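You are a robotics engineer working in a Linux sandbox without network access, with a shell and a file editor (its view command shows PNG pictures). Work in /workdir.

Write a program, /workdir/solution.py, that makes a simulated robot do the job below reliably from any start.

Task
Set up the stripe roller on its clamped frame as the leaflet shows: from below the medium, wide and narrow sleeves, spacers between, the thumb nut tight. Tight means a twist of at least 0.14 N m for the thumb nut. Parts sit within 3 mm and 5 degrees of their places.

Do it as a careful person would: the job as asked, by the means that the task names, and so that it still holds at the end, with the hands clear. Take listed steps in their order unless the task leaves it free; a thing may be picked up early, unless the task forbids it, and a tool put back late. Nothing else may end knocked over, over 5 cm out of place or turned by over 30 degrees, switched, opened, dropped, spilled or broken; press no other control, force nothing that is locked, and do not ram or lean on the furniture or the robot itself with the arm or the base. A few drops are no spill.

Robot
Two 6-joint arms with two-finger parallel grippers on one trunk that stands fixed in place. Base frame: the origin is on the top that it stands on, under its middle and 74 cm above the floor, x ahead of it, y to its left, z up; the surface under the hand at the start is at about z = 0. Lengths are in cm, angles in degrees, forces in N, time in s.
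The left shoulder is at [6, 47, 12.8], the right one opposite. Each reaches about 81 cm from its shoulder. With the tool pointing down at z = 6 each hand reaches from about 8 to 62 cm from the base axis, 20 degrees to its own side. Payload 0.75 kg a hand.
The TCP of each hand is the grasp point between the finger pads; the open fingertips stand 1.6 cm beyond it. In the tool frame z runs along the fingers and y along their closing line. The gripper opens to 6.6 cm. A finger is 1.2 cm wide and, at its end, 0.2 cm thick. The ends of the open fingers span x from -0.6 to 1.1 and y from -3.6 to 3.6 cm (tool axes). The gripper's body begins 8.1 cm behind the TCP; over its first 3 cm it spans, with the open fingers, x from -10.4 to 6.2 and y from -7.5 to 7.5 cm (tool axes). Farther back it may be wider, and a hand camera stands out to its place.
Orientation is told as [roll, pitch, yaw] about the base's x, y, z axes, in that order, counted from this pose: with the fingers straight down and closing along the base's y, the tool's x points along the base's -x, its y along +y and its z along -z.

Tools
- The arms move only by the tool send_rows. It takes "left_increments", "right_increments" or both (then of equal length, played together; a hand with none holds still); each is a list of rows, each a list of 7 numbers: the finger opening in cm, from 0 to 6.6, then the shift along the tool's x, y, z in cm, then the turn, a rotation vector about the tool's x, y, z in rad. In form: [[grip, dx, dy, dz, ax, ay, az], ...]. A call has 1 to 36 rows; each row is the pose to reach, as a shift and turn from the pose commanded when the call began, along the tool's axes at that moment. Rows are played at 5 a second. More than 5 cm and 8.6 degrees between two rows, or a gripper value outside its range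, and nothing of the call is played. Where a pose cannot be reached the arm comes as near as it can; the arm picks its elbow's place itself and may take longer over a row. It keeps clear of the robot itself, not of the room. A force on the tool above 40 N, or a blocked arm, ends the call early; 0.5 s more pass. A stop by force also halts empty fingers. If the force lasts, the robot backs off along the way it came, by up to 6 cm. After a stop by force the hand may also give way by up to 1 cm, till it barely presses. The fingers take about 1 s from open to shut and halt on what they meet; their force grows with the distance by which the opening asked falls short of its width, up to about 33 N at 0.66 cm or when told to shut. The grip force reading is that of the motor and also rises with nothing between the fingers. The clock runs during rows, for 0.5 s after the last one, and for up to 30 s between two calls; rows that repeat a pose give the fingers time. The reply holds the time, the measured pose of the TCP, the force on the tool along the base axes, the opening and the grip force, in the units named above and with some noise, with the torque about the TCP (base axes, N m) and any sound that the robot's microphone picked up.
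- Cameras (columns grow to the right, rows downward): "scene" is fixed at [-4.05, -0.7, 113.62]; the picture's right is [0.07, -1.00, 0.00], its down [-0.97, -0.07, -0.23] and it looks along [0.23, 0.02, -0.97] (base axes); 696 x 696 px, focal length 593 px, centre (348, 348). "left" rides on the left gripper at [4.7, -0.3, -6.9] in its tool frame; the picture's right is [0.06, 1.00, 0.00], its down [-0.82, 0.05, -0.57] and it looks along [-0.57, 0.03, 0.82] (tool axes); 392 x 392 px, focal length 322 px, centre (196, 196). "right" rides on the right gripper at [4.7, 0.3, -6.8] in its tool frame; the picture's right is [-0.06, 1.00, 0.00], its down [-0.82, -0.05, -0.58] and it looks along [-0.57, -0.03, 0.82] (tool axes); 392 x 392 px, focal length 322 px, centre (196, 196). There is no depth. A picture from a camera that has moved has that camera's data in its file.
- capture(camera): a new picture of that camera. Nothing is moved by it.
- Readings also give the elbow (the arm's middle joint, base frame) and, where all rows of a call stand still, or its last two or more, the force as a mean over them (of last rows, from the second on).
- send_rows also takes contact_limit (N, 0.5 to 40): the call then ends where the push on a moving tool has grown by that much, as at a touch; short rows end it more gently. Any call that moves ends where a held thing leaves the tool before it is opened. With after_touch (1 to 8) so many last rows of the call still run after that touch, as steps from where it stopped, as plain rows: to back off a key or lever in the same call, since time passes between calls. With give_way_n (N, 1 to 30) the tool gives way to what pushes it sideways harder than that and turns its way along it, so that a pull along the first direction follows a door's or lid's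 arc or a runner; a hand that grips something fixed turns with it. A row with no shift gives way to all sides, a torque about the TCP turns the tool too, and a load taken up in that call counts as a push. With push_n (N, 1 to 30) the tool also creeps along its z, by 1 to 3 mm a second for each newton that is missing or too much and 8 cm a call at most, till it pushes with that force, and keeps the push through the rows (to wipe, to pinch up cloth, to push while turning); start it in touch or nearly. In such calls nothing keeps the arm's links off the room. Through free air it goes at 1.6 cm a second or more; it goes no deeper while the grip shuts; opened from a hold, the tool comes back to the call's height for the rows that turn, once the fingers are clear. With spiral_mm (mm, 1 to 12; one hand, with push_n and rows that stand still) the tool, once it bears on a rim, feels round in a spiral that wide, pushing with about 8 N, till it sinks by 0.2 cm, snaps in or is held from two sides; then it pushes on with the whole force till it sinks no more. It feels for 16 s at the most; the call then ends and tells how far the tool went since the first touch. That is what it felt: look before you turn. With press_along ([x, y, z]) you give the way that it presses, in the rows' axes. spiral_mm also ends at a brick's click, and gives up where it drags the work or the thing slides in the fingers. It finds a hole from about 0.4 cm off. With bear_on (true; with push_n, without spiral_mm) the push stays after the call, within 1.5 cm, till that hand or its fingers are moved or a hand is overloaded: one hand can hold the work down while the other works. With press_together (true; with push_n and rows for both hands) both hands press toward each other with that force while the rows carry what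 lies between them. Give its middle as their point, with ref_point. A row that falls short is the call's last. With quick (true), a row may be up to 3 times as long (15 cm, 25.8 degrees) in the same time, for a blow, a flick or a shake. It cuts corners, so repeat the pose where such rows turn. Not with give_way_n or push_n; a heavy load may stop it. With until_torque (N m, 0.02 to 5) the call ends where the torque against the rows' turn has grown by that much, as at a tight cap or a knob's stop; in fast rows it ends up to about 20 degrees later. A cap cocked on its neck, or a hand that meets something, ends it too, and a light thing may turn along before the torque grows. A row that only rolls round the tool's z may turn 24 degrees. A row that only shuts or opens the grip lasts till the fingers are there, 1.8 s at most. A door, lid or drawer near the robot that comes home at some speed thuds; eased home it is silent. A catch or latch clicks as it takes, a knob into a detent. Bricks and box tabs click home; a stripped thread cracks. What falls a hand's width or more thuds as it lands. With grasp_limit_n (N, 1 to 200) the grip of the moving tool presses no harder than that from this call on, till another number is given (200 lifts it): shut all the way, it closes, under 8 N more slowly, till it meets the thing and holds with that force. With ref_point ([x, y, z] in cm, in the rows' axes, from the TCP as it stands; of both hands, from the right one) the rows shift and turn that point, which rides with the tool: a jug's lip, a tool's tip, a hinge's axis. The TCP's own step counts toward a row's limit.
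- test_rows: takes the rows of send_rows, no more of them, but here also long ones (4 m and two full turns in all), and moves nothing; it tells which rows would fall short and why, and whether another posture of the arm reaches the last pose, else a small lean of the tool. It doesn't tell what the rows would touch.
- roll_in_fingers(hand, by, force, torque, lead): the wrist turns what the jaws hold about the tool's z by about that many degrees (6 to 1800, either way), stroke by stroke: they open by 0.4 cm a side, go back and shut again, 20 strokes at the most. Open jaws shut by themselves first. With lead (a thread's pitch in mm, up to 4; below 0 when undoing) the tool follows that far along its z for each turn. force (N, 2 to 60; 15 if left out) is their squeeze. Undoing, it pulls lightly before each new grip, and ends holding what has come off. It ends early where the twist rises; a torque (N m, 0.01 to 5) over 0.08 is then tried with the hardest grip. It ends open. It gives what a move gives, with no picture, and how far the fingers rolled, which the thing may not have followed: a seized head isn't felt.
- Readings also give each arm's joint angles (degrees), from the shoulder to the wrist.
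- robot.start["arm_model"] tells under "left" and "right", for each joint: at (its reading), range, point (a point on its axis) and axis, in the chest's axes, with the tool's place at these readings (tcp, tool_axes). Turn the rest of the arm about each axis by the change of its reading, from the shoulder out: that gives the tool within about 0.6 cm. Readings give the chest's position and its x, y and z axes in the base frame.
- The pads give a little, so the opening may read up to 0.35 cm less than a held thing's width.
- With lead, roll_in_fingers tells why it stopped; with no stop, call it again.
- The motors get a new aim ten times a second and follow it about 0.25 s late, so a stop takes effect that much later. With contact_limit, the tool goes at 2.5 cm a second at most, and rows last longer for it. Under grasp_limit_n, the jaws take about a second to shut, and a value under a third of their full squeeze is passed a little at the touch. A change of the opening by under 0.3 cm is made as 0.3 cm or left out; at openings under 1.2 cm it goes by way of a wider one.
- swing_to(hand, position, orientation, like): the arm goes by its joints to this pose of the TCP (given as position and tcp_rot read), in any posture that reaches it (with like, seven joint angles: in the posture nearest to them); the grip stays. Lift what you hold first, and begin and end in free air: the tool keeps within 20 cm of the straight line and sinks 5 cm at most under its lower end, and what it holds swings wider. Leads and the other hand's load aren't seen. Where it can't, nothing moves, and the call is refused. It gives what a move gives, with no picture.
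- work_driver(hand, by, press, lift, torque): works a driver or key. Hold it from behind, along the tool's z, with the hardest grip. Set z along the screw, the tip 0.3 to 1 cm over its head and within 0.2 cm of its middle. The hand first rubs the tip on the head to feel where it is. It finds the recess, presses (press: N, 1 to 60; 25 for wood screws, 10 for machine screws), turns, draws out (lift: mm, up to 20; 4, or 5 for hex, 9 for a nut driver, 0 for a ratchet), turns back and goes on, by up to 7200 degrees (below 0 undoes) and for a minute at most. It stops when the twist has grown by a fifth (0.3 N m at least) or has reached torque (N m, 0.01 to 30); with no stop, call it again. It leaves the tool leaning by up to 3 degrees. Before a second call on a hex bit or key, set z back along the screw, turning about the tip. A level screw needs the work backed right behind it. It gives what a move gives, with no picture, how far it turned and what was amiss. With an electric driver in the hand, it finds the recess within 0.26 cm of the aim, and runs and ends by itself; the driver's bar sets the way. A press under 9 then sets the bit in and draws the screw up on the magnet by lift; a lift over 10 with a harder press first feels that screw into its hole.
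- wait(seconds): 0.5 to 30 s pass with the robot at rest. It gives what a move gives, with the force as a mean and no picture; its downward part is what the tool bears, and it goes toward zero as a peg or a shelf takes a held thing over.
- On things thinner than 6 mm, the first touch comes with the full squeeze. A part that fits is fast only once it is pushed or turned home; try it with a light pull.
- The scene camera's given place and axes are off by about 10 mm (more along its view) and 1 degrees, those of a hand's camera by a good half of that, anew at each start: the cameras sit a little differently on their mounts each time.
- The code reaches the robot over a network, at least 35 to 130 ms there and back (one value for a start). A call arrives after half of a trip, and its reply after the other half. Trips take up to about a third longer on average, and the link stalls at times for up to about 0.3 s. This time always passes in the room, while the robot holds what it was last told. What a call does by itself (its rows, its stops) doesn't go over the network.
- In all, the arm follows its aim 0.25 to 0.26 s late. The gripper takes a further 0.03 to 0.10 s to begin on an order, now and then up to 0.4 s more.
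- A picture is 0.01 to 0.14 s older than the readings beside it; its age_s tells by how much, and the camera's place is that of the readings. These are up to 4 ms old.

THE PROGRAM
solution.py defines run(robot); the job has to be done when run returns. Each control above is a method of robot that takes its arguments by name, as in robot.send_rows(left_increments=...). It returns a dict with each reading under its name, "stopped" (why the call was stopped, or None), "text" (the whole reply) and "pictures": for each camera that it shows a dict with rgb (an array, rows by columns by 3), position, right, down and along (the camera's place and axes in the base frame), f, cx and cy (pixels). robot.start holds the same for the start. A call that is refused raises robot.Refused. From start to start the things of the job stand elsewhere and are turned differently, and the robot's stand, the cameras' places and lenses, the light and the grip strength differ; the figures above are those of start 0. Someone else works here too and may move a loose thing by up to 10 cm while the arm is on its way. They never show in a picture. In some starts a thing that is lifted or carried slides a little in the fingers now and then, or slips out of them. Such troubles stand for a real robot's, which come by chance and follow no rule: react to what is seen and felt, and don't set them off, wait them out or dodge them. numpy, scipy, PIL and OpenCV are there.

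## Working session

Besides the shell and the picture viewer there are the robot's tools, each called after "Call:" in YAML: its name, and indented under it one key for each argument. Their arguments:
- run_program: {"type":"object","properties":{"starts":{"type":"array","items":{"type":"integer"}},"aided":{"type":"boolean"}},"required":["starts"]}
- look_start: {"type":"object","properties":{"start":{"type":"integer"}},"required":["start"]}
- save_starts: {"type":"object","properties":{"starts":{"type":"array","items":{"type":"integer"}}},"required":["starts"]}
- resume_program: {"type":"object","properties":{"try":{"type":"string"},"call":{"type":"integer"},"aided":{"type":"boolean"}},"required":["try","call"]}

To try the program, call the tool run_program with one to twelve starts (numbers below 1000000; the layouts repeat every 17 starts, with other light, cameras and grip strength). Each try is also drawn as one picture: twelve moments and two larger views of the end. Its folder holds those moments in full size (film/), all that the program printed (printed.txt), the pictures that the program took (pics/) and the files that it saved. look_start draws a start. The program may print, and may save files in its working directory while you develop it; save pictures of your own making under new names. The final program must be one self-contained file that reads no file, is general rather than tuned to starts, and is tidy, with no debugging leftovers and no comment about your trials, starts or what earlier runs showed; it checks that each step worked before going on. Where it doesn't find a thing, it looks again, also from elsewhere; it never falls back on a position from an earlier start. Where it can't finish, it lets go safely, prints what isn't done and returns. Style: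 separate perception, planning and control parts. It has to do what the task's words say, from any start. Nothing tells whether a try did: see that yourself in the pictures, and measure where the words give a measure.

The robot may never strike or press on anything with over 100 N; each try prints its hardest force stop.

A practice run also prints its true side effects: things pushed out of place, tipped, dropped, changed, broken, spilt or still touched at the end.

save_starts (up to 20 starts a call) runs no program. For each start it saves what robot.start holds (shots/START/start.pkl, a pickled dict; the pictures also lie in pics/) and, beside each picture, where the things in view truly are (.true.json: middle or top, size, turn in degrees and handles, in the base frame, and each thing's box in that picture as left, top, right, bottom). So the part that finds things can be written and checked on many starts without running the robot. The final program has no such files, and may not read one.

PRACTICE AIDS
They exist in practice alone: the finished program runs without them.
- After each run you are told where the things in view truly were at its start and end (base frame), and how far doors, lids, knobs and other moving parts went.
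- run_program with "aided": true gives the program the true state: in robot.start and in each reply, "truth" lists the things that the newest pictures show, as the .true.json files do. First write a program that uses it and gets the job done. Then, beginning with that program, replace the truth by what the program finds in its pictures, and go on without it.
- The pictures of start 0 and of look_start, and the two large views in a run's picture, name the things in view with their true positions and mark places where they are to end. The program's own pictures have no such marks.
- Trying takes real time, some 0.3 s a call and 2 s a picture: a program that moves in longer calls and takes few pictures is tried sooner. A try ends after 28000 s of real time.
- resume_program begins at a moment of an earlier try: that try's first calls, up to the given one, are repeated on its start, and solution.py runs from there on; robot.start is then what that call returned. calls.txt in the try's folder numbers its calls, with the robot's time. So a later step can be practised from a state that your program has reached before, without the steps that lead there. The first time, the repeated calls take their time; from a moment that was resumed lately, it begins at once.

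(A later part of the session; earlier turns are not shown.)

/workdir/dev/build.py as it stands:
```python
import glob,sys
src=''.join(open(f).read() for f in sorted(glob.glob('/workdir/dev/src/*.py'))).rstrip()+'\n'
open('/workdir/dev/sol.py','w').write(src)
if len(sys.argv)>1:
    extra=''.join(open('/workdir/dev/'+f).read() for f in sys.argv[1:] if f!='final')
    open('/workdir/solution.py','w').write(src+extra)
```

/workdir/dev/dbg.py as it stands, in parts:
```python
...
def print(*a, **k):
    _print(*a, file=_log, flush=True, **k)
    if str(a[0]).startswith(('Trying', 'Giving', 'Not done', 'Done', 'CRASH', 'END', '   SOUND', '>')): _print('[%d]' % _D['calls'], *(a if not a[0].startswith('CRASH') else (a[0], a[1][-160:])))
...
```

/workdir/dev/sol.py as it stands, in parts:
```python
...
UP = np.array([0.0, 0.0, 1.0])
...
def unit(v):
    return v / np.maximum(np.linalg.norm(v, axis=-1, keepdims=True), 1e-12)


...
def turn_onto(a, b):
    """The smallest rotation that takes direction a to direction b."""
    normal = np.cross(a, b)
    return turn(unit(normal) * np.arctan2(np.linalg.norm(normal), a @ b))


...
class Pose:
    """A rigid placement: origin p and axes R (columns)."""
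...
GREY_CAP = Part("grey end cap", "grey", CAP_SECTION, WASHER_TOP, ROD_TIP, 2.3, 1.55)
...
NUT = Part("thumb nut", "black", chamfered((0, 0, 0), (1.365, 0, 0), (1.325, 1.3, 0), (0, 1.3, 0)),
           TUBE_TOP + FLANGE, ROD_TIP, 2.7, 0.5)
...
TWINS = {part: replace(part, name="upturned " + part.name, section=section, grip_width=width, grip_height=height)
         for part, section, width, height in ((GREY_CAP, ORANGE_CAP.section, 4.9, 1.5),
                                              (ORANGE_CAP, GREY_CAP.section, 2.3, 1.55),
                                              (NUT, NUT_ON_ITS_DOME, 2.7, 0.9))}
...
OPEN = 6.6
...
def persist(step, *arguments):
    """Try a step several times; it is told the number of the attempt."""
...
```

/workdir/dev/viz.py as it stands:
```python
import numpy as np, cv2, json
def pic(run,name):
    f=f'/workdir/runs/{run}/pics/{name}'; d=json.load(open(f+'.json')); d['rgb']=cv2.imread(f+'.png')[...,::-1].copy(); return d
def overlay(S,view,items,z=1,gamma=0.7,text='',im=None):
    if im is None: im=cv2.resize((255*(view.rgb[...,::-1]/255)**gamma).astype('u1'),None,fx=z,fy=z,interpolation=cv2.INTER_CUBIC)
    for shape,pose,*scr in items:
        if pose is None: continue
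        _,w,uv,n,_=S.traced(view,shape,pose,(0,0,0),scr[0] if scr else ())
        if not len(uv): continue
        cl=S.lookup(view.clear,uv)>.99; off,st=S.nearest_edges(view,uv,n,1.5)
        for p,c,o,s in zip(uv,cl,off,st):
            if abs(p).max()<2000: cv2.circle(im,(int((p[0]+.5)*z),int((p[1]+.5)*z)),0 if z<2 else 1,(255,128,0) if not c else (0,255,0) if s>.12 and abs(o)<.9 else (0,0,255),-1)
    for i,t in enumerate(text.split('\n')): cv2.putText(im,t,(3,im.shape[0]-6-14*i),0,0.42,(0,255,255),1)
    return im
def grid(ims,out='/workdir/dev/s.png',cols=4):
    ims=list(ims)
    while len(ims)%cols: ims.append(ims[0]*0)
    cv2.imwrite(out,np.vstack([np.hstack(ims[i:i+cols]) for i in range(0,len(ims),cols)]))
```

Call:
run_program:
  starts: [134,132]
  aided: true

```text
start 134: the program ran to its end; ended at 1025 s after 571 calls; force stops 0; side effects: none; picture: runs/044_start134/film.png
truly, at the start (base frame, cm): grey end cap middle [11.8, 6.6, 1.1], turned 174.0 degrees; orange end cap middle [8.5, -8.7, 1.1], turned -54.0 degrees; core tube middle [46.0, -28.5, 6.0], turned -37.0 degrees; medium roller sleeve middle [10.5, 16.0, 1.3], turned -61.0 degrees; blue spacer middle [11.3, -22.5, 1.2], turned 58.0 degrees; wide roller sleeve middle [30.3, 17.2, 2.1], turned -159.0 degrees; green spacer middle [22.5, -33.9, 0.7], turned 121.0 degrees; narrow roller sleeve middle [30.3, 26.3, 0.7], turned 117.0 degrees; thumb nut middle [37.1, -4.0, 0.8], turned -85.0 degrees; red tester pot middle [17.5, 65.0, 1.5], turned -85.0 degrees; leaflet middle [47.2, 21.1, 13.3], turned -91.0 degrees
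truly, at the end (base frame, cm): orange end cap middle [25.5, -7.0, 17.0], turned -107.0 degrees; medium roller sleeve middle [25.6, -7.0, 6.3], turned -20.0 degrees; blue spacer middle [25.6, -7.0, 8.8], turned 73.0 degrees; wide roller sleeve middle [25.6, -7.0, 12.1], turned -157.0 degrees; green spacer middle [25.6, -7.0, 14.9], turned 77.0 degrees; narrow roller sleeve middle [25.5, -7.0, 16.3], turned 55.0 degrees; thumb nut middle [25.5, -7.0, 18.9], turned -93.0 degrees; leaflet middle [47.2, 21.1, 13.3], turned -91.0 degrees; red tester pot middle [17.5, 65.0, 1.5], turned -85.0 degrees; right window middle [71.2, 50.3, 53.7], turned to 0.0 degrees (shut 0.0, open 40.0)
truly, parts that move: right window turns from 0 (shut) to 40 (open) degrees: 0 at the start, 0 to 0 on the way, 0 at the end
[28]    SOUND[28] ['heard: thud']
[30] >DROP grey end cap from [26. -7. 22.] [([7.6, 1.9, 1.1], 0)]
[31] Trying again: injected
[48] >search_table grey end cap (array([8.3, 1.9, 0. ]), array([0.  , 0.01, 1.  ])) truth [([7.6, 1.9, 1.1], 0)]
[166] >PERCH medium sleeve from [26. -7. 17.] [([26.2, -7.1, 17.7], 27)]
[168] Trying again: injected
[175] >search_rod medium sleeve (array([26.1, -7. , 16.7]), array([0.44, 0.02, 0.9 ])) truth [([26.2, -7.1, 17.7], 27)]
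[282]    SOUND[282] ['heard: thud']
[284] >DROP wide sleeve from [31. 17. 17.] [([30.2, 17.0, 2.1], 0)]
[286] Trying again: injected
[297] >search_table wide sleeve (array([30.7, 16.9,  0. ]), array([-0.01,  0.  ,  1.  ])) truth [([30.2, 17.0, 2.1], 0)]
[447] Trying again: injected seat doubt orange end cap
[454] >search_rod orange end cap (array([26.1, -7. , 16. ]), array([-0.01,  0.01,  1.  ])) truth [([25.5, -7.0, 17.0], 0)]
[502] Trying again: injected nut trouble
[509] >search_rod thumb nut (array([26.2, -6.9, 18.6]), array([-0.03, -0.02,  1.  ])) truth [([25.5, -7.0, 19.3], 0)]
[569] Done: all parts are on the rod and the thumb nut is tight.
[571] END calls 571 real 715

start 132: the program ran to its end; ended at 1153 s after 659 calls; force stops 0; side effects: none; picture: runs/044_start132/film.png
truly, at the start (base frame, cm): grey end cap middle [20.5, -3.8, 1.1], turned -1.0 degrees; orange end cap middle [43.7, -15.4, 1.1], turned -66.0 degrees; core tube middle [6.9, -25.2, 6.0], turned 167.0 degrees; medium roller sleeve middle [21.8, 17.2, 1.3], turned 88.0 degrees; blue spacer middle [25.4, -22.4, 1.2], turned -130.0 degrees; wide roller sleeve middle [42.6, 16.0, 2.1], turned -123.0 degrees; green spacer middle [39.2, -39.4, 0.7], turned -109.0 degrees; narrow roller sleeve middle [27.1, 32.0, 0.7], turned 166.0 degrees; thumb nut middle [27.0, -6.2, 0.8], turned -117.0 degrees; red tester pot middle [27.5, 65.0, 1.5], turned -85.0 degrees; blue tester pot middle [17.5, 66.0, 1.5], turned -110.0 degrees
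truly, at the end (base frame, cm): orange end cap middle [35.5, -7.0, 17.0], turned -162.0 degrees; medium roller sleeve middle [35.5, -7.1, 6.3], turned 75.0 degrees; blue spacer middle [35.5, -7.1, 8.8], turned -60.0 degrees; wide roller sleeve middle [35.5, -7.1, 12.1], turned -54.0 degrees; green spacer middle [35.5, -7.1, 14.9], turned -88.0 degrees; narrow roller sleeve middle [35.5, -7.1, 16.3], turned 77.0 degrees; thumb nut middle [35.5, -7.0, 18.9], turned 178.0 degrees; red tester pot middle [27.5, 65.0, 1.5], turned -85.0 degrees; blue tester pot middle [17.5, 66.0, 1.5], turned -110.0 degrees; leaflet middle [60.7, 13.8, 13.3], turned -87.0 degrees
truly, parts that move: green mailer right inner wall turns from 90 (shut) to 0 (open) degrees: -0 at the start, -0 to -0 on the way, -0 at the end
[58] Trying again: injected seat doubt grey end cap
[65] >search_rod grey end cap (array([35.9, -6.4,  4.4]), array([-0.01, -0.01,  1.  ])) truth [([35.5, -7.0, 5.3], 0)]
[130] Trying again: what was taken for the medium sleeve is the narrow sleeve
[260] >PERCH wide sleeve from [37. -6. 17.] [([36.0, -7.2, 18.3], 15)]
[262] Trying again: injected
[269] >search_rod wide sleeve (array([35.7, -6.5, 16.3]), array([ 0.23, -0.09,  0.97])) truth [([36.0, -7.2, 18.3], 15)]
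[367]    SOUND[367] ['heard: thud']
[369] >DROP narrow sleeve from [37. -7. 22.] [([21.8, 2.6, 0.7], 0)]
[370] Trying again: injected
[381] >search_table narrow sleeve (array([22.9,  2.8,  0. ]), array([-0.01,  0.01,  1.  ])) truth [([21.8, 2.6, 0.7], 0)]
[502]    SOUND[502] ['heard: thud']
[504] >DROP thumb nut from [35. -7. 21.] [([14.4, -18.5, 1.4], 90)]
[505] Trying again: injected
[518] >search_table thumb nut (array([ 13.9, -17.4,   1.4]), array([ 0.43, -0.9 , -0.02])) truth [([14.4, -18.5, 1.4], 90)]
[590] Trying again: injected nut trouble
[597] >search_rod thumb nut (array([35.9, -6.4, 18.6]), array([-0.01,  0.03,  1.  ])) truth [([35.5, -7.0, 19.3], 0)]
[657] Done: all parts are on the rod and the thumb nut is tight.
[659] END calls 659 real 816
```

```bash
cd /workdir/dev; cat resume.py; ls ../runs/043_start132/state | tr '\n' ' '; cat > resume.py <<'E'
STATE='/workdir/runs/043_start134/state/035.pkl'
def go(job):
    for arm in job.arms.values(): arm.aim = arm.read; arm.load = None; arm.grip = OPEN
    job.room.loose.pop(GREY_CAP, None); job.room.loose[TWINS[GREY_CAP]] = Pose([20.1, -7.4, 0.2], turn_onto(UP, unit(np.array([-.13, -.34, .93]))))
    persist(job.fit, GREY_CAP, [])
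    print('Done grey')
E
python3 build.py dbg.py
```

```text
STATE='/workdir/runs/018_start1/state/253.pkl'
def go(job):
    arm=job.arms['right']; R=job.link.robot; L=arm.linkage; w=job.arms['left']
    for a in (arm,w): a.sag=np.zeros(6); a.aim=a.read
    job.park(); rng=np.random.default_rng(0); out=[]
    def test(tools):
        rows=[[6.0,*map(float,(arm.aim.inverse()@t).p),*map(float,turn_vector((arm.aim.inverse()@t).R))] for t in tools]
        return R.test_rows(right_increments=rows)['text']
    far={'a':balls(np.array([[99,99,99.]]))}
    def sample(kind,n,draw,obst,lo,hi):
        k=0
        while k<n:
            t=draw()
            if L.ease(t)<0.3 or not lo<Space(L,obst).gap(t)<hi: continue
            swing,away,rise=L.wrist(t); mid=L.with_wrist(swing,max(away-3,30) if kind!='arm' else 25,22 if kind!='arm' else 32,t.R)
            out.append((kind,t.p,t.R,test([mid,t]),(w.read.p,w.read.R))); k+=1
    def foot():
        p=L.shoulder*[1,1,0]+rng.uniform(13,26)*heading(rng.uniform(-0.3,1.8))
        return grasp(GREEN,p+rng.choice([0,0,7])*UP,L.bearing(p)+rng.uniform(-2,2),rng.uniform(0,42)*DEG)
    def trunk():
        p=rng.uniform(7,18)*heading(rng.uniform(-1.5,0.8))
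        return grasp(GREEN,p+rng.choice([0,0,7])*UP,L.bearing(p)+rng.uniform(-2,2),rng.uniform(0,42)*DEG)
    sample('foot',160,foot,far,0.5,5)
    sample('trunk',120,trunk,{'t':job.room.obstacles()['trunk']},0,5)
    job.travel(w,grasp(GREEN,job.room.frame.place(22*UP),-1.1,28*DEG))
    def watch():
        p=job.room.frame.place(rng.uniform(18,24)*UP)
        return aimed(arm.mount,p,L.bearing(p)+rng.uniform(-0.9,0.9),rng.uniform(10,50)*DEG,rng.uniform(12,22))
    sample('arm',100,watch,{'o':arm_balls(w.linkage,w.read,OPEN)},0,5)
    _pickle.dump(out,open('self.pkl','wb'))
000.pkl 003.pkl 014.pkl 024.pkl 056.pkl 063.pkl 076.pkl 110.pkl 116.pkl 126.pkl 157.pkl 169.pkl 198.pkl 208.pkl 231.pkl 252.pkl 280.pkl 288.pkl 302.pkl 341.pkl 359.pkl 365.pkl 386.pkl 410.pkl 421.pkl 449.pkl 474.pkl 487.pkl 493.pkl 547.pkl 578.pkl 640.pkl 698.pkl 
```

Call:
resume_program:
  try: "043_start134"
  call: 52
  aided: true

```text
start 134: the program ran to its end; ended at 269 s after 78 calls; force stops 0; side effects: none; picture: runs/045_start134/film.png
truly, at the start (base frame, cm): grey end cap middle [11.8, 6.6, 1.1], turned 174.0 degrees; orange end cap middle [8.5, -8.7, 1.1], turned -54.0 degrees; core tube middle [46.0, -28.5, 6.0], turned -37.0 degrees; medium roller sleeve middle [10.5, 16.0, 1.3], turned -61.0 degrees; blue spacer middle [11.3, -22.5, 1.2], turned 58.0 degrees; wide roller sleeve middle [30.3, 17.2, 2.1], turned -159.0 degrees; green spacer middle [22.5, -33.9, 0.7], turned 121.0 degrees; narrow roller sleeve middle [30.3, 26.3, 0.7], turned 117.0 degrees; thumb nut middle [37.1, -4.0, 0.8], turned -85.0 degrees; red tester pot middle [17.5, 65.0, 1.5], turned -85.0 degrees; leaflet middle [47.2, 21.1, 13.3], turned -91.0 degrees
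truly, at the end (base frame, cm): grey end cap middle [25.5, -7.0, 5.3], turned 28.0 degrees; orange end cap middle [8.5, -8.7, 1.1], turned -54.0 degrees; core tube middle [46.0, -28.5, 6.0], turned -37.0 degrees; medium roller sleeve middle [10.5, 16.0, 1.3], turned -61.0 degrees; wide roller sleeve middle [30.3, 17.2, 2.1], turned -159.0 degrees; green spacer middle [22.5, -33.9, 0.7], turned 121.0 degrees; narrow roller sleeve middle [30.3, 26.3, 0.7], turned 117.0 degrees; thumb nut middle [37.1, -4.0, 0.8], turned -85.0 degrees; leaflet middle [47.2, 21.1, 13.3], turned -91.0 degrees
truly, parts that move: right window turns from 0 (shut) to 40 (open) degrees: 0 at the start, 0 to 0 on the way, 0 at the end
[41] >search_table upturned grey end cap (array([20.3, -7.3,  0.1]), array([-0.12, -0.01,  0.99])) truth [([19.4, -7.1, 1.2], 173)]
[72] >search_table upturned grey end cap (array([25.4,  4.1,  2.1]), array([-0.,  0., -1.])) truth [([24.6, 3.7, 1.1], 0)]
[113] Done grey
[113] END calls 113 real 157
```

```bash
cd /workdir/dev; cat > resume.py <<'E'
STATE='/workdir/runs/043_start132/state/547.pkl'
def go(job):
    for arm in job.arms.values(): arm.aim = arm.read; arm.load = None
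    persist(job.fit, NUT, [])
    print('Done nut')
E
python3 build.py dbg.py
```

```text
(no output)
```

Call:
resume_program:
  try: "043_start132"
  call: 547
  aided: true

```text
start 132: the program ran to its end; ended at 1184 s after 134 calls; force stops 0; side effects: none; picture: runs/046_start132/film.png
truly, at the start (base frame, cm): grey end cap middle [20.5, -3.8, 1.1], turned -1.0 degrees; orange end cap middle [43.7, -15.4, 1.1], turned -66.0 degrees; core tube middle [6.9, -25.2, 6.0], turned 167.0 degrees; medium roller sleeve middle [21.8, 17.2, 1.3], turned 88.0 degrees; blue spacer middle [25.4, -22.4, 1.2], turned -130.0 degrees; wide roller sleeve middle [42.6, 16.0, 2.1], turned -123.0 degrees; green spacer middle [39.2, -39.4, 0.7], turned -109.0 degrees; narrow roller sleeve middle [27.1, 32.0, 0.7], turned 166.0 degrees; thumb nut middle [27.0, -6.2, 0.8], turned -117.0 degrees; red tester pot middle [27.5, 65.0, 1.5], turned -85.0 degrees; blue tester pot middle [17.5, 66.0, 1.5], turned -110.0 degrees
truly, at the end (base frame, cm): orange end cap middle [35.5, -7.0, 17.0], turned -163.0 degrees; medium roller sleeve middle [35.5, -7.0, 6.3], turned 73.0 degrees; blue spacer middle [35.4, -7.0, 8.8], turned -57.0 degrees; wide roller sleeve middle [35.4, -7.1, 12.1], turned -47.0 degrees; green spacer middle [35.4, -7.1, 14.9], turned -25.0 degrees; narrow roller sleeve middle [35.4, -7.1, 16.3], turned 24.0 degrees; thumb nut middle [35.5, -7.0, 18.9], turned -87.0 degrees; leaflet middle [60.7, 13.8, 13.3], turned -87.0 degrees
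truly, parts that move: green mailer right inner wall turns from 90 (shut) to 0 (open) degrees: -0 at the start, -0 to -0 on the way, -0 at the end
[681] Done nut
[681] END calls 681 real 585
```

```bash
cd /workdir/dev; ./lg 046_start132 547 575 | cut -c1-200 | grep -v "learn\|fit "; cp -r src src_046; cat src/10_geometry.py | head -50; cat build.py
```

```text
 mv[549] r n31 travel err [ 0.37 -0.15 -0.64] [-1.1 -1.2 0.1] lead [-0.42 0.53 0.66] F [-1. -2.4 0.8] w 4.93
 WAYUP[550] thumb nut axis [0.01 0.01 1. ] level 1.3 facing 0.60 dark -1.23 False [([5.0, -3.2, 0.8], 0)]
 mv[551] r n7 settle err [ 0.11 -0.31 -0.32] [-0.7 -0.2 0. ] lead [-0.71 0.17 0.39] F [-0.2 -0.2 1.3] w 4.93
 st[552] r calls 2 miss [-0.07 -0.09 -0.22] askew 0.2 bend 98
 mv[554] r n4 settle err [0.05 0.09 0.19] [ 0.5 0.3 -0.1] lead [-0.56 0.81 0.74] F [-0.6 -2.1 0.4] w 4.93
 st[554] r calls 1 miss [0.05 0.09 0.19] askew 0.6 bend 98
 mv[556] r n1 settle err [ 0.03 -0.12 -0.14] [-0.1 -0.2 0.1] lead [-0.76 0.2 0.34] F [0.1 0.5 1.6] w 4.93
 mv[558] r n1 settle err [-0.16 0.02 -0.13] [ 0.1 -0.1 -0. ] lead [-0.41 0.97 1.83] F [ 0.2 -0.4 -1.6] w 4.93
 mv[559] r n1 settle err [-0.04 -0.05 0.05] [-0. 0.1 0.3] lead [-0.07 1.02 1.78] F [-0.1 -0.9 -1. ] w 4.93
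 st[559] r calls 4 miss [-0.04 -0.05 0.05] askew 0.6 bend 99
 grip[560] right 0.0 -> 2.65 29.3
 [561] send_rows stopped=None | ["right hand out of reach, approached as far as the arm can: row 1 (row 1: the arm would meet the robot's body; short by 0.7 cm and 0.0 de
 mv[561] r n4 lift err [ 0.01 0.06 -2.8 ] [ 0.1 -0.1 -0. ] lead [-0.06 1.04 1.82] F [0. 0.7 0.8] w 2.65
 mv[562] r n5 lift err [-0.18 -0.08 0.07] [-0.3 -0.1 -0.1] lead [0.14 0.98 1.75] F [ 0.6 -0.2 -1.4] w 2.65
== put_down call 563 sim 990 real 478
 mv[564] r n10 travel err [ 0.04 -0.02 0.04] [-0.3 0. 0.2] lead [0.19 0.73 0.8 ] F [-1.3 -1.1 1.2] w 2.65
 mv[566] r n4 settle err [ 0.31 -0.11 0.05] [ 0. 0.2 -0.3] lead [-0.25 0.38 0.2 ] F [0.2 1.7 0.5] w 2.65
 st[567] r calls 2 miss [ 0.18 -0.14 -0.04] askew 1.1 bend 100
 mv[568] r n1 lower err [0.11 0.06 0.09] [ 0.1 -0.2 -0.2] lead [-0.18 1.04 0.78] F [-1.8 -3.2 0. ] w 2.65
 mv[569] r n1 lower err [ 0.04 0.06 -0.07] [ 0.1 -0.1 -0.3] lead [-0.48 0.36 0.23] F [ 0.3 -0.3 1. ] w 2.65
 mv[570] r n1 lower err [ 0.17 -0.1 -0.24] [-0.1 0.1 -0.2] lead [-0.1 0.39 0.41] F [-0.1 -0.4 0.8] w 2.65
 mv[571] r n1 lower err [0.08 0.13 0. ] [ 0.1 -0.1 -0.3] lead [-0.23 0.99 0.82] F [-0.6 -1.8 0.9] w 2.65
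 mv[572] r n1 lower err [0.21 0.34 0.24] [ 0.7 -0.2 -0.4] lead [-0.12 -0.03 -0.07] F [-0.1 0.4 4.4] w 2.65
 mv[573] r n1 lower err [0.22 0.35 0.52] [ 0.8 -0.1 -0.2] lead [-0.14 -0.04 -0.35] F [-0.5 -0.8 7.1] w 2.65
 grip[574] right 3.9000000000000004 -> 3.84 0.0
 mv[575] r n6 let_go err [0.01 0.23 0.2 ] [ 0.4 -0.3 -0.1] lead [0.05 0.18 0.98] F [ 2. 1.9 -0.6] w 3.84
"""Set up the stripe roller on its clamped frame.

The scene camera finds the parts. One hand picks each of them, guided by its own
camera, and threads it on while the other hand's camera watches from the side.
Lengths are in cm and angles in radians, unless a name says otherwise.
"""
from contextlib import suppress
from dataclasses import dataclass, field, replace
from functools import cached_property, lru_cache
from itertools import combinations, product

import cv2
import numpy as np
from scipy.spatial.transform import Rotation

# ======================================================================== geometry

UP = np.array([0.0, 0.0, 1.0])
DEG = np.pi / 180
FINGERS_DOWN = np.diag([-1.0, 1.0, -1.0])


def unit(v):
    return v / np.maximum(np.linalg.norm(v, axis=-1, keepdims=True), 1e-12)


def turn(rotvec):
    return Rotation.from_rotvec(rotvec).as_matrix()


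def turn_vector(matrix):
    return Rotation.from_matrix(matrix).as_rotvec()


def turn_onto(a, b):
    """The smallest rotation that takes direction a to direction b."""
    normal = np.cross(a, b)
    return turn(unit(normal) * np.arctan2(np.linalg.norm(normal), a @ b))


def angle_between(a, b):
    return float(np.arctan2(np.linalg.norm(np.cross(a, b)), a @ b))


def about_y(angle):
    return np.array([[np.cos(angle), 0, np.sin(angle)], [0, 1, 0], [-np.sin(angle), 0, np.cos(angle)]])


def about_z(angle):
    return np.array([[np.cos(angle), -np.sin(angle), 0], [np.sin(angle), np.cos(angle), 0], [0, 0, 1]])
import glob,sys
src=''.join(open(f).read() for f in sorted(glob.glob('/workdir/dev/src/*.py'))).rstrip()+'\n'
open('/workdir/dev/sol.py','w').write(src)
if len(sys.argv)>1:
    extra=''.join(open('/workdir/dev/'+f).read() for f in sys.argv[1:] if f!='final')
    open('/workdir/solution.py','w').write(src+extra)
```

Call:
run_program:
  starts: [200,201,202,203,204,205,206,207,208,209,210,211]
  aided: true

```text
start 200: the program ran to its end; ended at 850 s after 568 calls; force stops 0; side effects: none; picture: runs/047_start200/film.png
truly, at the start (base frame, cm): grey end cap middle [20.5, -3.8, 1.1], turned -1.0 degrees; orange end cap middle [43.7, -15.4, 1.1], turned -66.0 degrees; core tube middle [6.9, -25.2, 6.0], turned 167.0 degrees; medium roller sleeve middle [21.8, 17.2, 1.3], turned 88.0 degrees; blue spacer middle [25.4, -22.4, 1.2], turned -130.0 degrees; wide roller sleeve middle [42.6, 16.0, 2.1], turned -123.0 degrees; green spacer middle [39.3, -39.4, 0.7], turned -109.0 degrees; narrow roller sleeve middle [27.1, 32.0, 0.7], turned 166.0 degrees; thumb nut middle [27.0, -6.2, 0.8], turned -117.0 degrees; red tester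 pot middle [27.5, 65.0, 1.5], turned -85.0 degrees; blue tester pot middle [17.5, 66.0, 1.5], turned -110.0 degrees; leaflet middle [60.7, 13.8, 13.3], turned -87.0 degrees
truly, at the end (base frame, cm): orange end cap middle [35.5, -7.0, 17.0], turned -149.0 degrees; medium roller sleeve middle [35.6, -7.0, 6.3], turned 110.0 degrees; blue spacer middle [35.6, -7.0, 8.8], turned -47.0 degrees; wide roller sleeve middle [35.6, -7.0, 12.1], turned -110.0 degrees; green spacer middle [35.6, -7.1, 14.9], turned -89.0 degrees; narrow roller sleeve middle [35.6, -7.1, 16.3], turned -168.0 degrees; thumb nut middle [35.5, -7.0, 18.9], turned -49.0 degrees; red tester pot middle [27.5, 65.0, 1.5], turned -85.0 degrees; blue tester pot middle [17.5, 66.0, 1.5], turned -110.0 degrees; leaflet middle [60.7, 13.8, 13.3], turned -87.0 degrees
truly, parts that move: green mailer right inner wall turns from 90 (shut) to 0 (open) degrees: -0 at the start, -0 to -0 on the way, -0 at the end
[50]    SOUND[50] ['heard: thud']
[566] Done: all parts are on the rod and the thumb nut is tight.
[568] END calls 568 real 767

start 201: the program ran to its end; ended at 806 s after 567 calls; force stops 0; side effects: none; picture: runs/047_start201/film.png
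truly, at the start (base frame, cm): grey end cap middle [21.3, -0.3, 1.1], turned 28.0 degrees; orange end cap middle [31.0, -31.5, 1.1], turned -139.0 degrees; core tube middle [42.2, -21.7, 6.0], turned 97.0 degrees; medium roller sleeve middle [19.7, 17.9, 1.3], turned -28.0 degrees; blue spacer middle [17.4, -15.7, 1.2], turned -129.0 degrees; wide roller sleeve middle [32.8, 17.2, 2.1], turned -109.0 degrees; green spacer middle [17.3, -25.8, 0.7], turned 160.0 degrees; narrow roller sleeve middle [23.0, 27.2, 0.7], turned 2.0 degrees; thumb nut middle [34.8, 8.5, 0.8], turned -127.0 degrees; red tester pot middle [22.5, 65.0, 1.5], turned -85.0 degrees
truly, at the end (base frame, cm): orange end cap middle [30.5, -7.0, 17.0], turned -163.0 degrees; medium roller sleeve middle [30.5, -7.0, 6.3], turned 4.0 degrees; blue spacer middle [30.4, -6.9, 8.8], turned -112.0 degrees; wide roller sleeve middle [30.4, -7.0, 12.1], turned -94.0 degrees; green spacer middle [30.4, -7.0, 14.9], turned -133.0 degrees; narrow roller sleeve middle [30.4, -7.0, 16.3], turned 24.0 degrees; thumb nut middle [30.5, -7.0, 18.9], turned -156.0 degrees
[565] Done: all parts are on the rod and the thumb nut is tight.
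[567] END calls 567 real 750

start 202: the program ran to its end; ended at 1027 s after 634 calls; force stops 0; side effects: none; picture: runs/047_start202/film.png
truly, at the start (base frame, cm): grey end cap middle [11.8, 6.6, 1.1], turned 174.0 degrees; orange end cap middle [8.5, -8.7, 1.1], turned -54.0 degrees; core tube middle [46.0, -28.5, 6.0], turned -37.0 degrees; medium roller sleeve middle [10.5, 16.0, 1.3], turned -61.0 degrees; blue spacer middle [11.3, -22.5, 1.2], turned 58.0 degrees; wide roller sleeve middle [30.3, 17.2, 2.1], turned -159.0 degrees; green spacer middle [22.5, -33.9, 0.7], turned 121.0 degrees; narrow roller sleeve middle [30.3, 26.4, 0.7], turned 117.0 degrees; thumb nut middle [37.1, -4.0, 0.8], turned -85.0 degrees; leaflet middle [47.2, 21.2, 13.3], turned -91.0 degrees
truly, at the end (base frame, cm): orange end cap middle [25.5, -6.9, 17.0], turned -105.0 degrees; medium roller sleeve middle [25.5, -6.9, 6.3], turned -21.0 degrees; blue spacer middle [25.5, -6.8, 8.8], turned 74.0 degrees; wide roller sleeve middle [25.5, -6.8, 12.1], turned -148.0 degrees; green spacer middle [25.5, -6.9, 14.9], turned 84.0 degrees; narrow roller sleeve middle [25.5, -6.9, 16.3], turned 57.0 degrees; thumb nut middle [25.5, -7.0, 18.9], turned -98.0 degrees; leaflet middle [47.2, 21.2, 13.3], turned -91.0 degrees; red tester pot middle [17.5, 65.0, 1.5], turned -85.0 degrees; right window middle [71.2, 50.3, 53.7], turned to 0.0 degrees (shut 0.0, open 40.0)
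truly, parts that move: right window turns from 0 (shut) to 40 (open) degrees: 0 at the start, 0 to 0 on the way, 0 at the end
[87] Trying again: the grey end cap could not be lined up
[158]    SOUND[158] ['heard: thud']
[159] Trying again: the right arm was stopped: stopped in row 11 (right hand): the held thing left the tool; the commanded pose is now the measured one
[174] >search_table core tube (array([ 39.5, -17.6,   1.5]), array([0.88, 0.47, 0.03])) truth [([44.7, -14.9, 1.6], 90)]
[632] Done: all parts are on the rod and the thumb nut is tight.
[634] END calls 634 real 893

start 203: the program ran to its end; ended at 866 s after 508 calls; force stops 0; side effects: none; picture: runs/047_start203/film.png
truly, at the start (base frame, cm): grey end cap middle [21.3, 5.5, 1.1], turned -177.0 degrees; orange end cap middle [13.7, -4.7, 1.1], turned -143.0 degrees; core tube middle [45.0, -19.1, 6.0], turned 63.0 degrees; medium roller sleeve middle [22.2, 24.3, 1.3], turned -115.0 degrees; blue spacer middle [27.2, -28.9, 1.2], turned -161.0 degrees; wide roller sleeve middle [31.4, 21.4, 2.1], turned 129.0 degrees; green spacer middle [9.9, -30.0, 0.7], turned -61.0 degrees; narrow roller sleeve middle [24.2, 34.6, 0.7], turned -117.0 degrees; thumb nut middle [30.2, 13.6, 0.8], turned -97.0 degrees
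truly, at the end (base frame, cm): orange end cap middle [30.5, -2.0, 17.0], turned -105.0 degrees; medium roller sleeve middle [30.5, -2.0, 6.3], turned -175.0 degrees; blue spacer middle [30.5, -2.0, 8.8], turned -162.0 degrees; wide roller sleeve middle [30.4, -1.9, 12.1], turned 143.0 degrees; green spacer middle [30.5, -2.0, 14.9], turned -140.0 degrees; narrow roller sleeve middle [30.5, -2.0, 16.3], turned -63.0 degrees; thumb nut middle [30.5, -2.0, 18.9], turned -150.0 degrees; leaflet middle [52.2, 14.8, 13.3], turned -84.0 degrees; right window middle [76.2, 55.3, 53.7], turned to 0.0 degrees (shut 0.0, open 40.0)
truly, parts that move: right window turns from 0 (shut) to 40 (open) degrees: 0 at the start, 0 to 0 on the way, 0 at the end
[258]    SOUND[258] ['heard: thud']
[259] Trying again: the right arm was stopped: stopped in row 23 (right hand): the held thing left the tool; the commanded pose is now the measured one
[271] >search_table green spacer (array([ 16.1, -16.3,   0.1]), array([-0.03, -0.01,  1.  ])) truth [([17.2, -17.3, 0.7], 180)]
[320] Trying again: the narrow sleeve is not where it was
[506] Done: all parts are on the rod and the thumb nut is tight.
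[508] END calls 508 real 781

start 204: the program ran to its end; ended at 781 s after 493 calls; force stops 0; side effects: none; picture: runs/047_start204/film.png
truly, at the start (base frame, cm): grey end cap middle [40.5, -6.0, 1.1], turned -124.0 degrees; orange end cap middle [39.2, -27.4, 1.1], turned -131.0 degrees; core tube middle [14.9, -20.5, 6.0], turned -80.0 degrees; medium roller sleeve middle [21.6, 13.6, 1.3], turned -121.0 degrees; blue spacer middle [22.4, -22.5, 1.2], turned 130.0 degrees; wide roller sleeve middle [33.5, 20.6, 2.1], turned 56.0 degrees; green spacer middle [19.4, -30.0, 0.7], turned -73.0 degrees; narrow roller sleeve middle [30.0, 32.1, 0.7], turned -69.0 degrees; thumb nut middle [35.5, 10.9, 0.8], turned 144.0 degrees; leaflet middle [51.8, 21.4, 13.3], turned -85.0 degrees; red tester pot middle [22.5, 70.0, 1.5], turned -85.0 degrees; right window middle [76.2, 55.3, 53.7], turned to 0.0 degrees (shut 0.0, open 40.0)
truly, at the end (base frame, cm): orange end cap middle [30.5, -2.0, 17.0], turned -129.0 degrees; medium roller sleeve middle [30.6, -1.9, 6.3], turned -171.0 degrees; blue spacer middle [30.6, -1.9, 8.8], turned -152.0 degrees; wide roller sleeve middle [30.6, -1.9, 12.1], turned 71.0 degrees; green spacer middle [30.6, -1.9, 14.9], turned -143.0 degrees; narrow roller sleeve middle [30.6, -1.9, 16.3], turned -62.0 degrees; thumb nut middle [30.5, -2.0, 18.9], turned 79.0 degrees; leaflet middle [51.8, 21.4, 13.3], turned -85.0 degrees; blue tester pot middle [12.5, 71.0, 1.5], turned -110.0 degrees
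truly, parts that move: right window turns from 0 (shut) to 40 (open) degrees: 0 at the start, 0 to 0 on the way, 0 at the end
[491] Done: all parts are on the rod and the thumb nut is tight.
[493] END calls 493 real 716

start 205: the program ran to its end; ended at 781 s after 487 calls; force stops 0; side effects: none; picture: runs/047_start205/film.png
truly, at the start (base frame, cm): grey end cap middle [12.7, 7.0, 1.1], turned 139.0 degrees; orange end cap middle [19.2, -8.8, 1.1], turned -143.0 degrees; core tube middle [41.4, -28.4, 6.0], turned -50.0 degrees; medium roller sleeve middle [15.3, 21.2, 1.3], turned -85.0 degrees; blue spacer middle [19.9, -21.7, 1.2], turned -16.0 degrees; wide roller sleeve middle [31.9, 22.2, 2.1], turned 97.0 degrees; green spacer middle [21.4, -37.8, 0.7], turned -17.0 degrees; narrow roller sleeve middle [30.7, 38.2, 0.7], turned -64.0 degrees; thumb nut middle [32.5, 10.8, 0.8], turned -135.0 degrees; leaflet middle [51.8, 19.6, 13.3], turned -82.0 degrees
truly, at the end (base frame, cm): orange end cap middle [30.5, -2.0, 17.0], turned -140.0 degrees; medium roller sleeve middle [30.5, -1.9, 6.3], turned -26.0 degrees; blue spacer middle [30.6, -2.0, 8.8], turned 52.0 degrees; wide roller sleeve middle [30.5, -2.0, 12.1], turned 109.0 degrees; green spacer middle [30.5, -2.0, 14.9], turned -98.0 degrees; narrow roller sleeve middle [30.5, -1.9, 16.3], turned -79.0 degrees; thumb nut middle [30.5, -2.0, 18.9], turned 166.0 degrees; leaflet middle [51.8, 19.6, 13.3], turned -82.0 degrees
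truly, parts that move: right window turns from 0 (shut) to 40 (open) degrees: 0 at the start, 0 to 0 on the way, 0 at the end
[19] >search_table grey end cap (array([12.4,  6.9,  0. ]), array([-0.01, -0.01,  1.  ])) truth [([12.7, 7.0, 1.1], 0)]
[485] Done: all parts are on the rod and the thumb nut is tight.
[487] END calls 487 real 740

start 206: the program ran to its end; ended at 768 s after 502 calls; force stops 0; side effects: none; picture: runs/047_start206/film.png
truly, at the start (base frame, cm): grey end cap middle [31.6, 30.6, 1.1], turned 178.0 degrees; orange end cap middle [47.4, -13.4, 1.1], turned 17.0 degrees; core tube middle [27.0, -32.1, 6.0], turned -84.0 degrees; medium roller sleeve middle [25.2, 20.9, 1.3], turned 91.0 degrees; blue spacer middle [18.1, -12.6, 1.2], turned 151.0 degrees; wide roller sleeve middle [28.5, 11.2, 2.1], turned 171.0 degrees; green spacer middle [39.3, -41.4, 0.7], turned 25.0 degrees; narrow roller sleeve middle [36.3, 42.2, 0.7], turned 55.0 degrees; thumb nut middle [27.5, 1.8, 0.8], turned -63.0 degrees; leaflet middle [52.8, 23.7, 13.3], turned -91.0 degrees
truly, at the end (base frame, cm): orange end cap middle [35.5, -2.0, 17.0], turned -25.0 degrees; medium roller sleeve middle [35.5, -1.9, 6.3], turned 117.0 degrees; blue spacer middle [35.5, -1.9, 8.8], turned 170.0 degrees; wide roller sleeve middle [35.5, -2.0, 12.1], turned 179.0 degrees; green spacer middle [35.5, -2.0, 14.9], turned 55.0 degrees; narrow roller sleeve middle [35.5, -1.9, 16.3], turned 33.0 degrees; thumb nut middle [35.5, -2.0, 18.9], turned -27.0 degrees; leaflet middle [52.8, 23.7, 13.3], turned -91.0 degrees; red tester pot middle [27.5, 70.0, 1.5], turned -85.0 degrees
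[267] Trying again: the green spacer is not where it was
[500] Done: all parts are on the rod and the thumb nut is tight.
[502] END calls 502 real 711

start 207: the program ran to its end; ended at 846 s after 505 calls; force stops 0; side effects: none; picture: runs/047_start207/film.png
truly, at the start (base frame, cm): grey end cap middle [27.5, 7.0, 1.1], turned 141.0 degrees; orange end cap middle [13.1, 2.0, 1.1], turned 167.0 degrees; core tube middle [16.2, -16.5, 6.0], turned 148.0 degrees; medium roller sleeve middle [15.3, 10.2, 1.3], turned -88.0 degrees; blue spacer middle [23.4, -9.6, 1.2], turned -27.0 degrees; wide roller sleeve middle [35.7, 20.6, 2.1], turned -179.0 degrees; green spacer middle [31.6, -30.8, 0.7], turned -45.0 degrees; narrow roller sleeve middle [17.5, 23.3, 0.7], turned -136.0 degrees; thumb nut middle [28.1, 13.9, 0.8], turned 44.0 degrees; leaflet middle [53.2, 12.7, 13.3], turned -97.0 degrees; right window middle [76.2, 55.3, 53.7], turned to 0.0 degrees (shut 0.0, open 40.0)
truly, at the end (base frame, cm): orange end cap middle [30.5, -2.0, 17.0], turned 128.0 degrees; medium roller sleeve middle [30.6, -2.0, 6.3], turned -121.0 degrees; blue spacer middle [30.6, -2.1, 8.8], turned 30.0 degrees; wide roller sleeve middle [30.5, -2.0, 12.1], turned -171.0 degrees; green spacer middle [30.5, -2.0, 14.9], turned -48.0 degrees; narrow roller sleeve middle [30.5, -2.0, 16.3], turned -106.0 degrees; thumb nut middle [30.5, -2.0, 18.9], turned 5.0 degrees; leaflet middle [53.2, 12.7, 13.3], turned -97.0 degrees
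truly, parts that move: right window turns from 0 (shut) to 40 (open) degrees: 0 at the start, 0 to 0 on the way, 0 at the end
[47]    SOUND[47] ['heard: thud']
[49] Trying again: the left arm was stopped: stopped in row 3 (left hand): the held thing left the tool; the commanded pose is now the measured one
[56] >search_rod grey end cap (array([31.1, -1.9,  4.3]), array([-0.01, -0.01,  1.  ])) truth [([30.5, -2.0, 5.3], 0)]
[118] Trying again: the medium sleeve is not where it was
[503] Done: all parts are on the rod and the thumb nut is tight.
[505] END calls 505 real 776

start 208: the program ran to its end; ended at 773 s after 473 calls; force stops 0; side effects: none; picture: runs/047_start208/film.png
truly, at the start (base frame, cm): grey end cap middle [36.5, -15.6, 1.1], turned -7.0 degrees; orange end cap middle [5.9, -10.9, 1.1], turned 98.0 degrees; core tube middle [19.0, -35.8, 6.0], turned -124.0 degrees; medium roller sleeve middle [10.2, 14.1, 1.3], turned -116.0 degrees; blue spacer middle [15.8, -5.8, 1.2], turned -78.0 degrees; wide roller sleeve middle [21.4, 12.1, 2.1], turned -111.0 degrees; green spacer middle [18.6, -16.6, 0.7], turned 127.0 degrees; narrow roller sleeve middle [21.7, 32.4, 0.7], turned 13.0 degrees; thumb nut middle [33.1, 0.5, 0.8], turned -67.0 degrees; leaflet middle [46.9, 21.1, 13.3], turned -90.0 degrees; right window middle [71.2, 55.3, 53.7], turned to 0.0 degrees (shut 0.0, open 40.0)
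truly, at the end (base frame, cm): orange end cap middle [25.5, -2.0, 17.0], turned 43.0 degrees; medium roller sleeve middle [25.5, -1.9, 6.3], turned -135.0 degrees; blue spacer middle [25.4, -1.9, 8.8], turned -89.0 degrees; wide roller sleeve middle [25.4, -2.0, 12.1], turned -83.0 degrees; green spacer middle [25.4, -2.0, 14.9], turned -174.0 degrees; narrow roller sleeve middle [25.5, -1.9, 16.3], turned -15.0 degrees; thumb nut middle [25.5, -2.0, 18.9], turned -53.0 degrees; leaflet middle [46.9, 21.1, 13.3], turned -90.0 degrees; right window middle [71.2, 55.3, 53.7], turned to 0.0 degrees (shut 0.0, open 40.0)
truly, parts that move: right window turns from 0 (shut) to 40 (open) degrees: 0 at the start, 0 to 0 on the way, 0 at the end
[471] Done: all parts are on the rod and the thumb nut is tight.
[473] END calls 473 real 741

start 209: the program ran to its end; ended at 886 s after 519 calls; force stops 0; side effects: none; picture: runs/047_start209/film.png
truly, at the start (base frame, cm): grey end cap middle [16.9, 8.2, 1.1], turned 59.0 degrees; orange end cap middle [11.9, -0.1, 1.1], turned -61.0 degrees; core tube middle [36.0, -23.7, 6.0], turned 80.0 degrees; medium roller sleeve middle [14.7, 16.6, 1.3], turned -78.0 degrees; blue spacer middle [11.1, -8.0, 1.2], turned 72.0 degrees; wide roller sleeve middle [28.5, 22.1, 2.1], turned -95.0 degrees; green spacer middle [22.0, -26.2, 0.7], turned 117.0 degrees; thumb nut middle [27.3, 6.1, 0.8], turned 154.0 degrees; leaflet middle [43.3, 12.9, 13.3], turned -91.0 degrees; right window middle [71.2, 55.3, 53.7], turned to 0.0 degrees (shut 0.0, open 40.0)
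truly, at the end (base frame, cm): grey end cap middle [25.5, -1.9, 5.3], turned 93.0 degrees; orange end cap middle [25.5, -1.9, 17.0], turned -16.0 degrees; medium roller sleeve middle [25.5, -1.9, 6.3], turned -104.0 degrees; blue spacer middle [25.6, -1.9, 8.8], turned 85.0 degrees; wide roller sleeve middle [25.6, -1.9, 12.1], turned -137.0 degrees; green spacer middle [25.6, -1.9, 14.9], turned 83.0 degrees; narrow roller sleeve middle [25.5, -1.9, 16.3], turned 67.0 degrees; thumb nut middle [25.5, -2.0, 18.9], turned 142.0 degrees; leaflet middle [43.3, 12.9, 13.3], turned -91.0 degrees; right window middle [71.2, 55.3, 53.7], turned to 0.0 degrees (shut 0.0, open 40.0)
truly, parts that move: right window turns from 0 (shut) to 40 (open) degrees: 0 at the start, 0 to 0 on the way, 0 at the end
[29] >search_table wide sleeve (array([28.3, 21.9,  0. ]), array([-0.  ,  0.01,  1.  ])) truth [([28.5, 22.1, 2.1], 0)]
[35] >search_table narrow sleeve (array([18.7, 32.3,  0. ]), array([-0.01,  0.01,  1.  ])) truth [([18.7, 32.4, 0.7], 0)]
[517] Done: all parts are on the rod and the thumb nut is tight.
[519] END calls 519 real 806

start 210: the program ran to its end; ended at 864 s after 570 calls; force stops 0; side effects: none; picture: runs/047_start210/film.png
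truly, at the start (base frame, cm): grey end cap middle [16.8, 28.6, 1.1], turned -28.0 degrees; orange end cap middle [25.6, 7.7, 1.1], turned -18.0 degrees; core tube middle [42.0, -14.8, 6.0], turned 162.0 degrees; medium roller sleeve middle [16.7, 17.7, 1.3], turned 13.0 degrees; blue spacer middle [26.7, -6.5, 1.2], turned 105.0 degrees; wide roller sleeve middle [37.5, 22.3, 2.1], turned 16.0 degrees; green spacer middle [20.5, -36.3, 0.7], turned -44.0 degrees; thumb nut middle [33.5, 4.1, 0.8], turned -16.0 degrees; leaflet middle [55.1, 13.7, 13.3], turned -85.0 degrees
truly, at the end (base frame, cm): grey end cap middle [35.5, -1.9, 5.3], turned 51.0 degrees; orange end cap middle [35.5, -2.0, 17.0], turned -23.0 degrees; medium roller sleeve middle [35.6, -1.9, 6.3], turned 35.0 degrees; blue spacer middle [35.5, -1.9, 8.8], turned 121.0 degrees; wide roller sleeve middle [35.5, -1.9, 12.1], turned -35.0 degrees; green spacer middle [35.6, -1.9, 14.9], turned -137.0 degrees; narrow roller sleeve middle [35.5, -1.9, 16.3], turned -152.0 degrees; thumb nut middle [35.5, -2.0, 18.9], turned -52.0 degrees; leaflet middle [55.1, 13.7, 13.3], turned -85.0 degrees
[221]    SOUND[221] ['heard: thud']
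[223] Trying again: the right arm was stopped: stopped in row 13 (right hand): the held thing left the tool; the commanded pose is now the measured one
[234] >search_table blue spacer (array([ 25.1, -14.7,   0. ]), array([-0.01, -0.  ,  1.  ])) truth [([25.8, -15.2, 1.2], 0)]
[568] Done: all parts are on the rod and the thumb nut is tight.
[570] END calls 570 real 801

start 211: the program ran to its end; ended at 765 s after 494 calls; force stops 0; side effects: none; picture: runs/047_start211/film.png
truly, at the start (base frame, cm): grey end cap middle [11.8, -14.8, 1.1], turned 8.0 degrees; orange end cap middle [47.7, -13.0, 1.1], turned 51.0 degrees; core tube middle [10.9, -31.6, 6.0], turned 26.0 degrees; medium roller sleeve middle [26.9, 18.8, 1.3], turned 160.0 degrees; blue spacer middle [21.1, -28.7, 1.2], turned -125.0 degrees; wide roller sleeve middle [31.1, 8.0, 2.1], turned -59.0 degrees; green spacer middle [22.1, -45.9, 0.7], turned 128.0 degrees; narrow roller sleeve middle [27.6, 32.4, 0.7], turned -43.0 degrees; thumb nut middle [39.1, 5.2, 0.8], turned -95.0 degrees; red tester pot middle [27.5, 65.0, 1.5], turned -85.0 degrees
truly, at the end (base frame, cm): orange end cap middle [35.5, -7.0, 17.0], turned 65.0 degrees; medium roller sleeve middle [35.4, -7.0, 6.3], turned -168.0 degrees; blue spacer middle [35.4, -7.0, 8.8], turned -173.0 degrees; wide roller sleeve middle [35.4, -7.0, 12.1], turned -51.0 degrees; green spacer middle [35.4, -7.0, 14.9], turned -51.0 degrees; narrow roller sleeve middle [35.4, -7.0, 16.3], turned -29.0 degrees; thumb nut middle [35.5, -7.0, 18.9], turned -151.0 degrees; leaflet middle [57.1, 16.5, 13.3], turned -81.0 degrees
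[492] Done: all parts are on the rod and the thumb nut is tight.
[494] END calls 494 real 698
```

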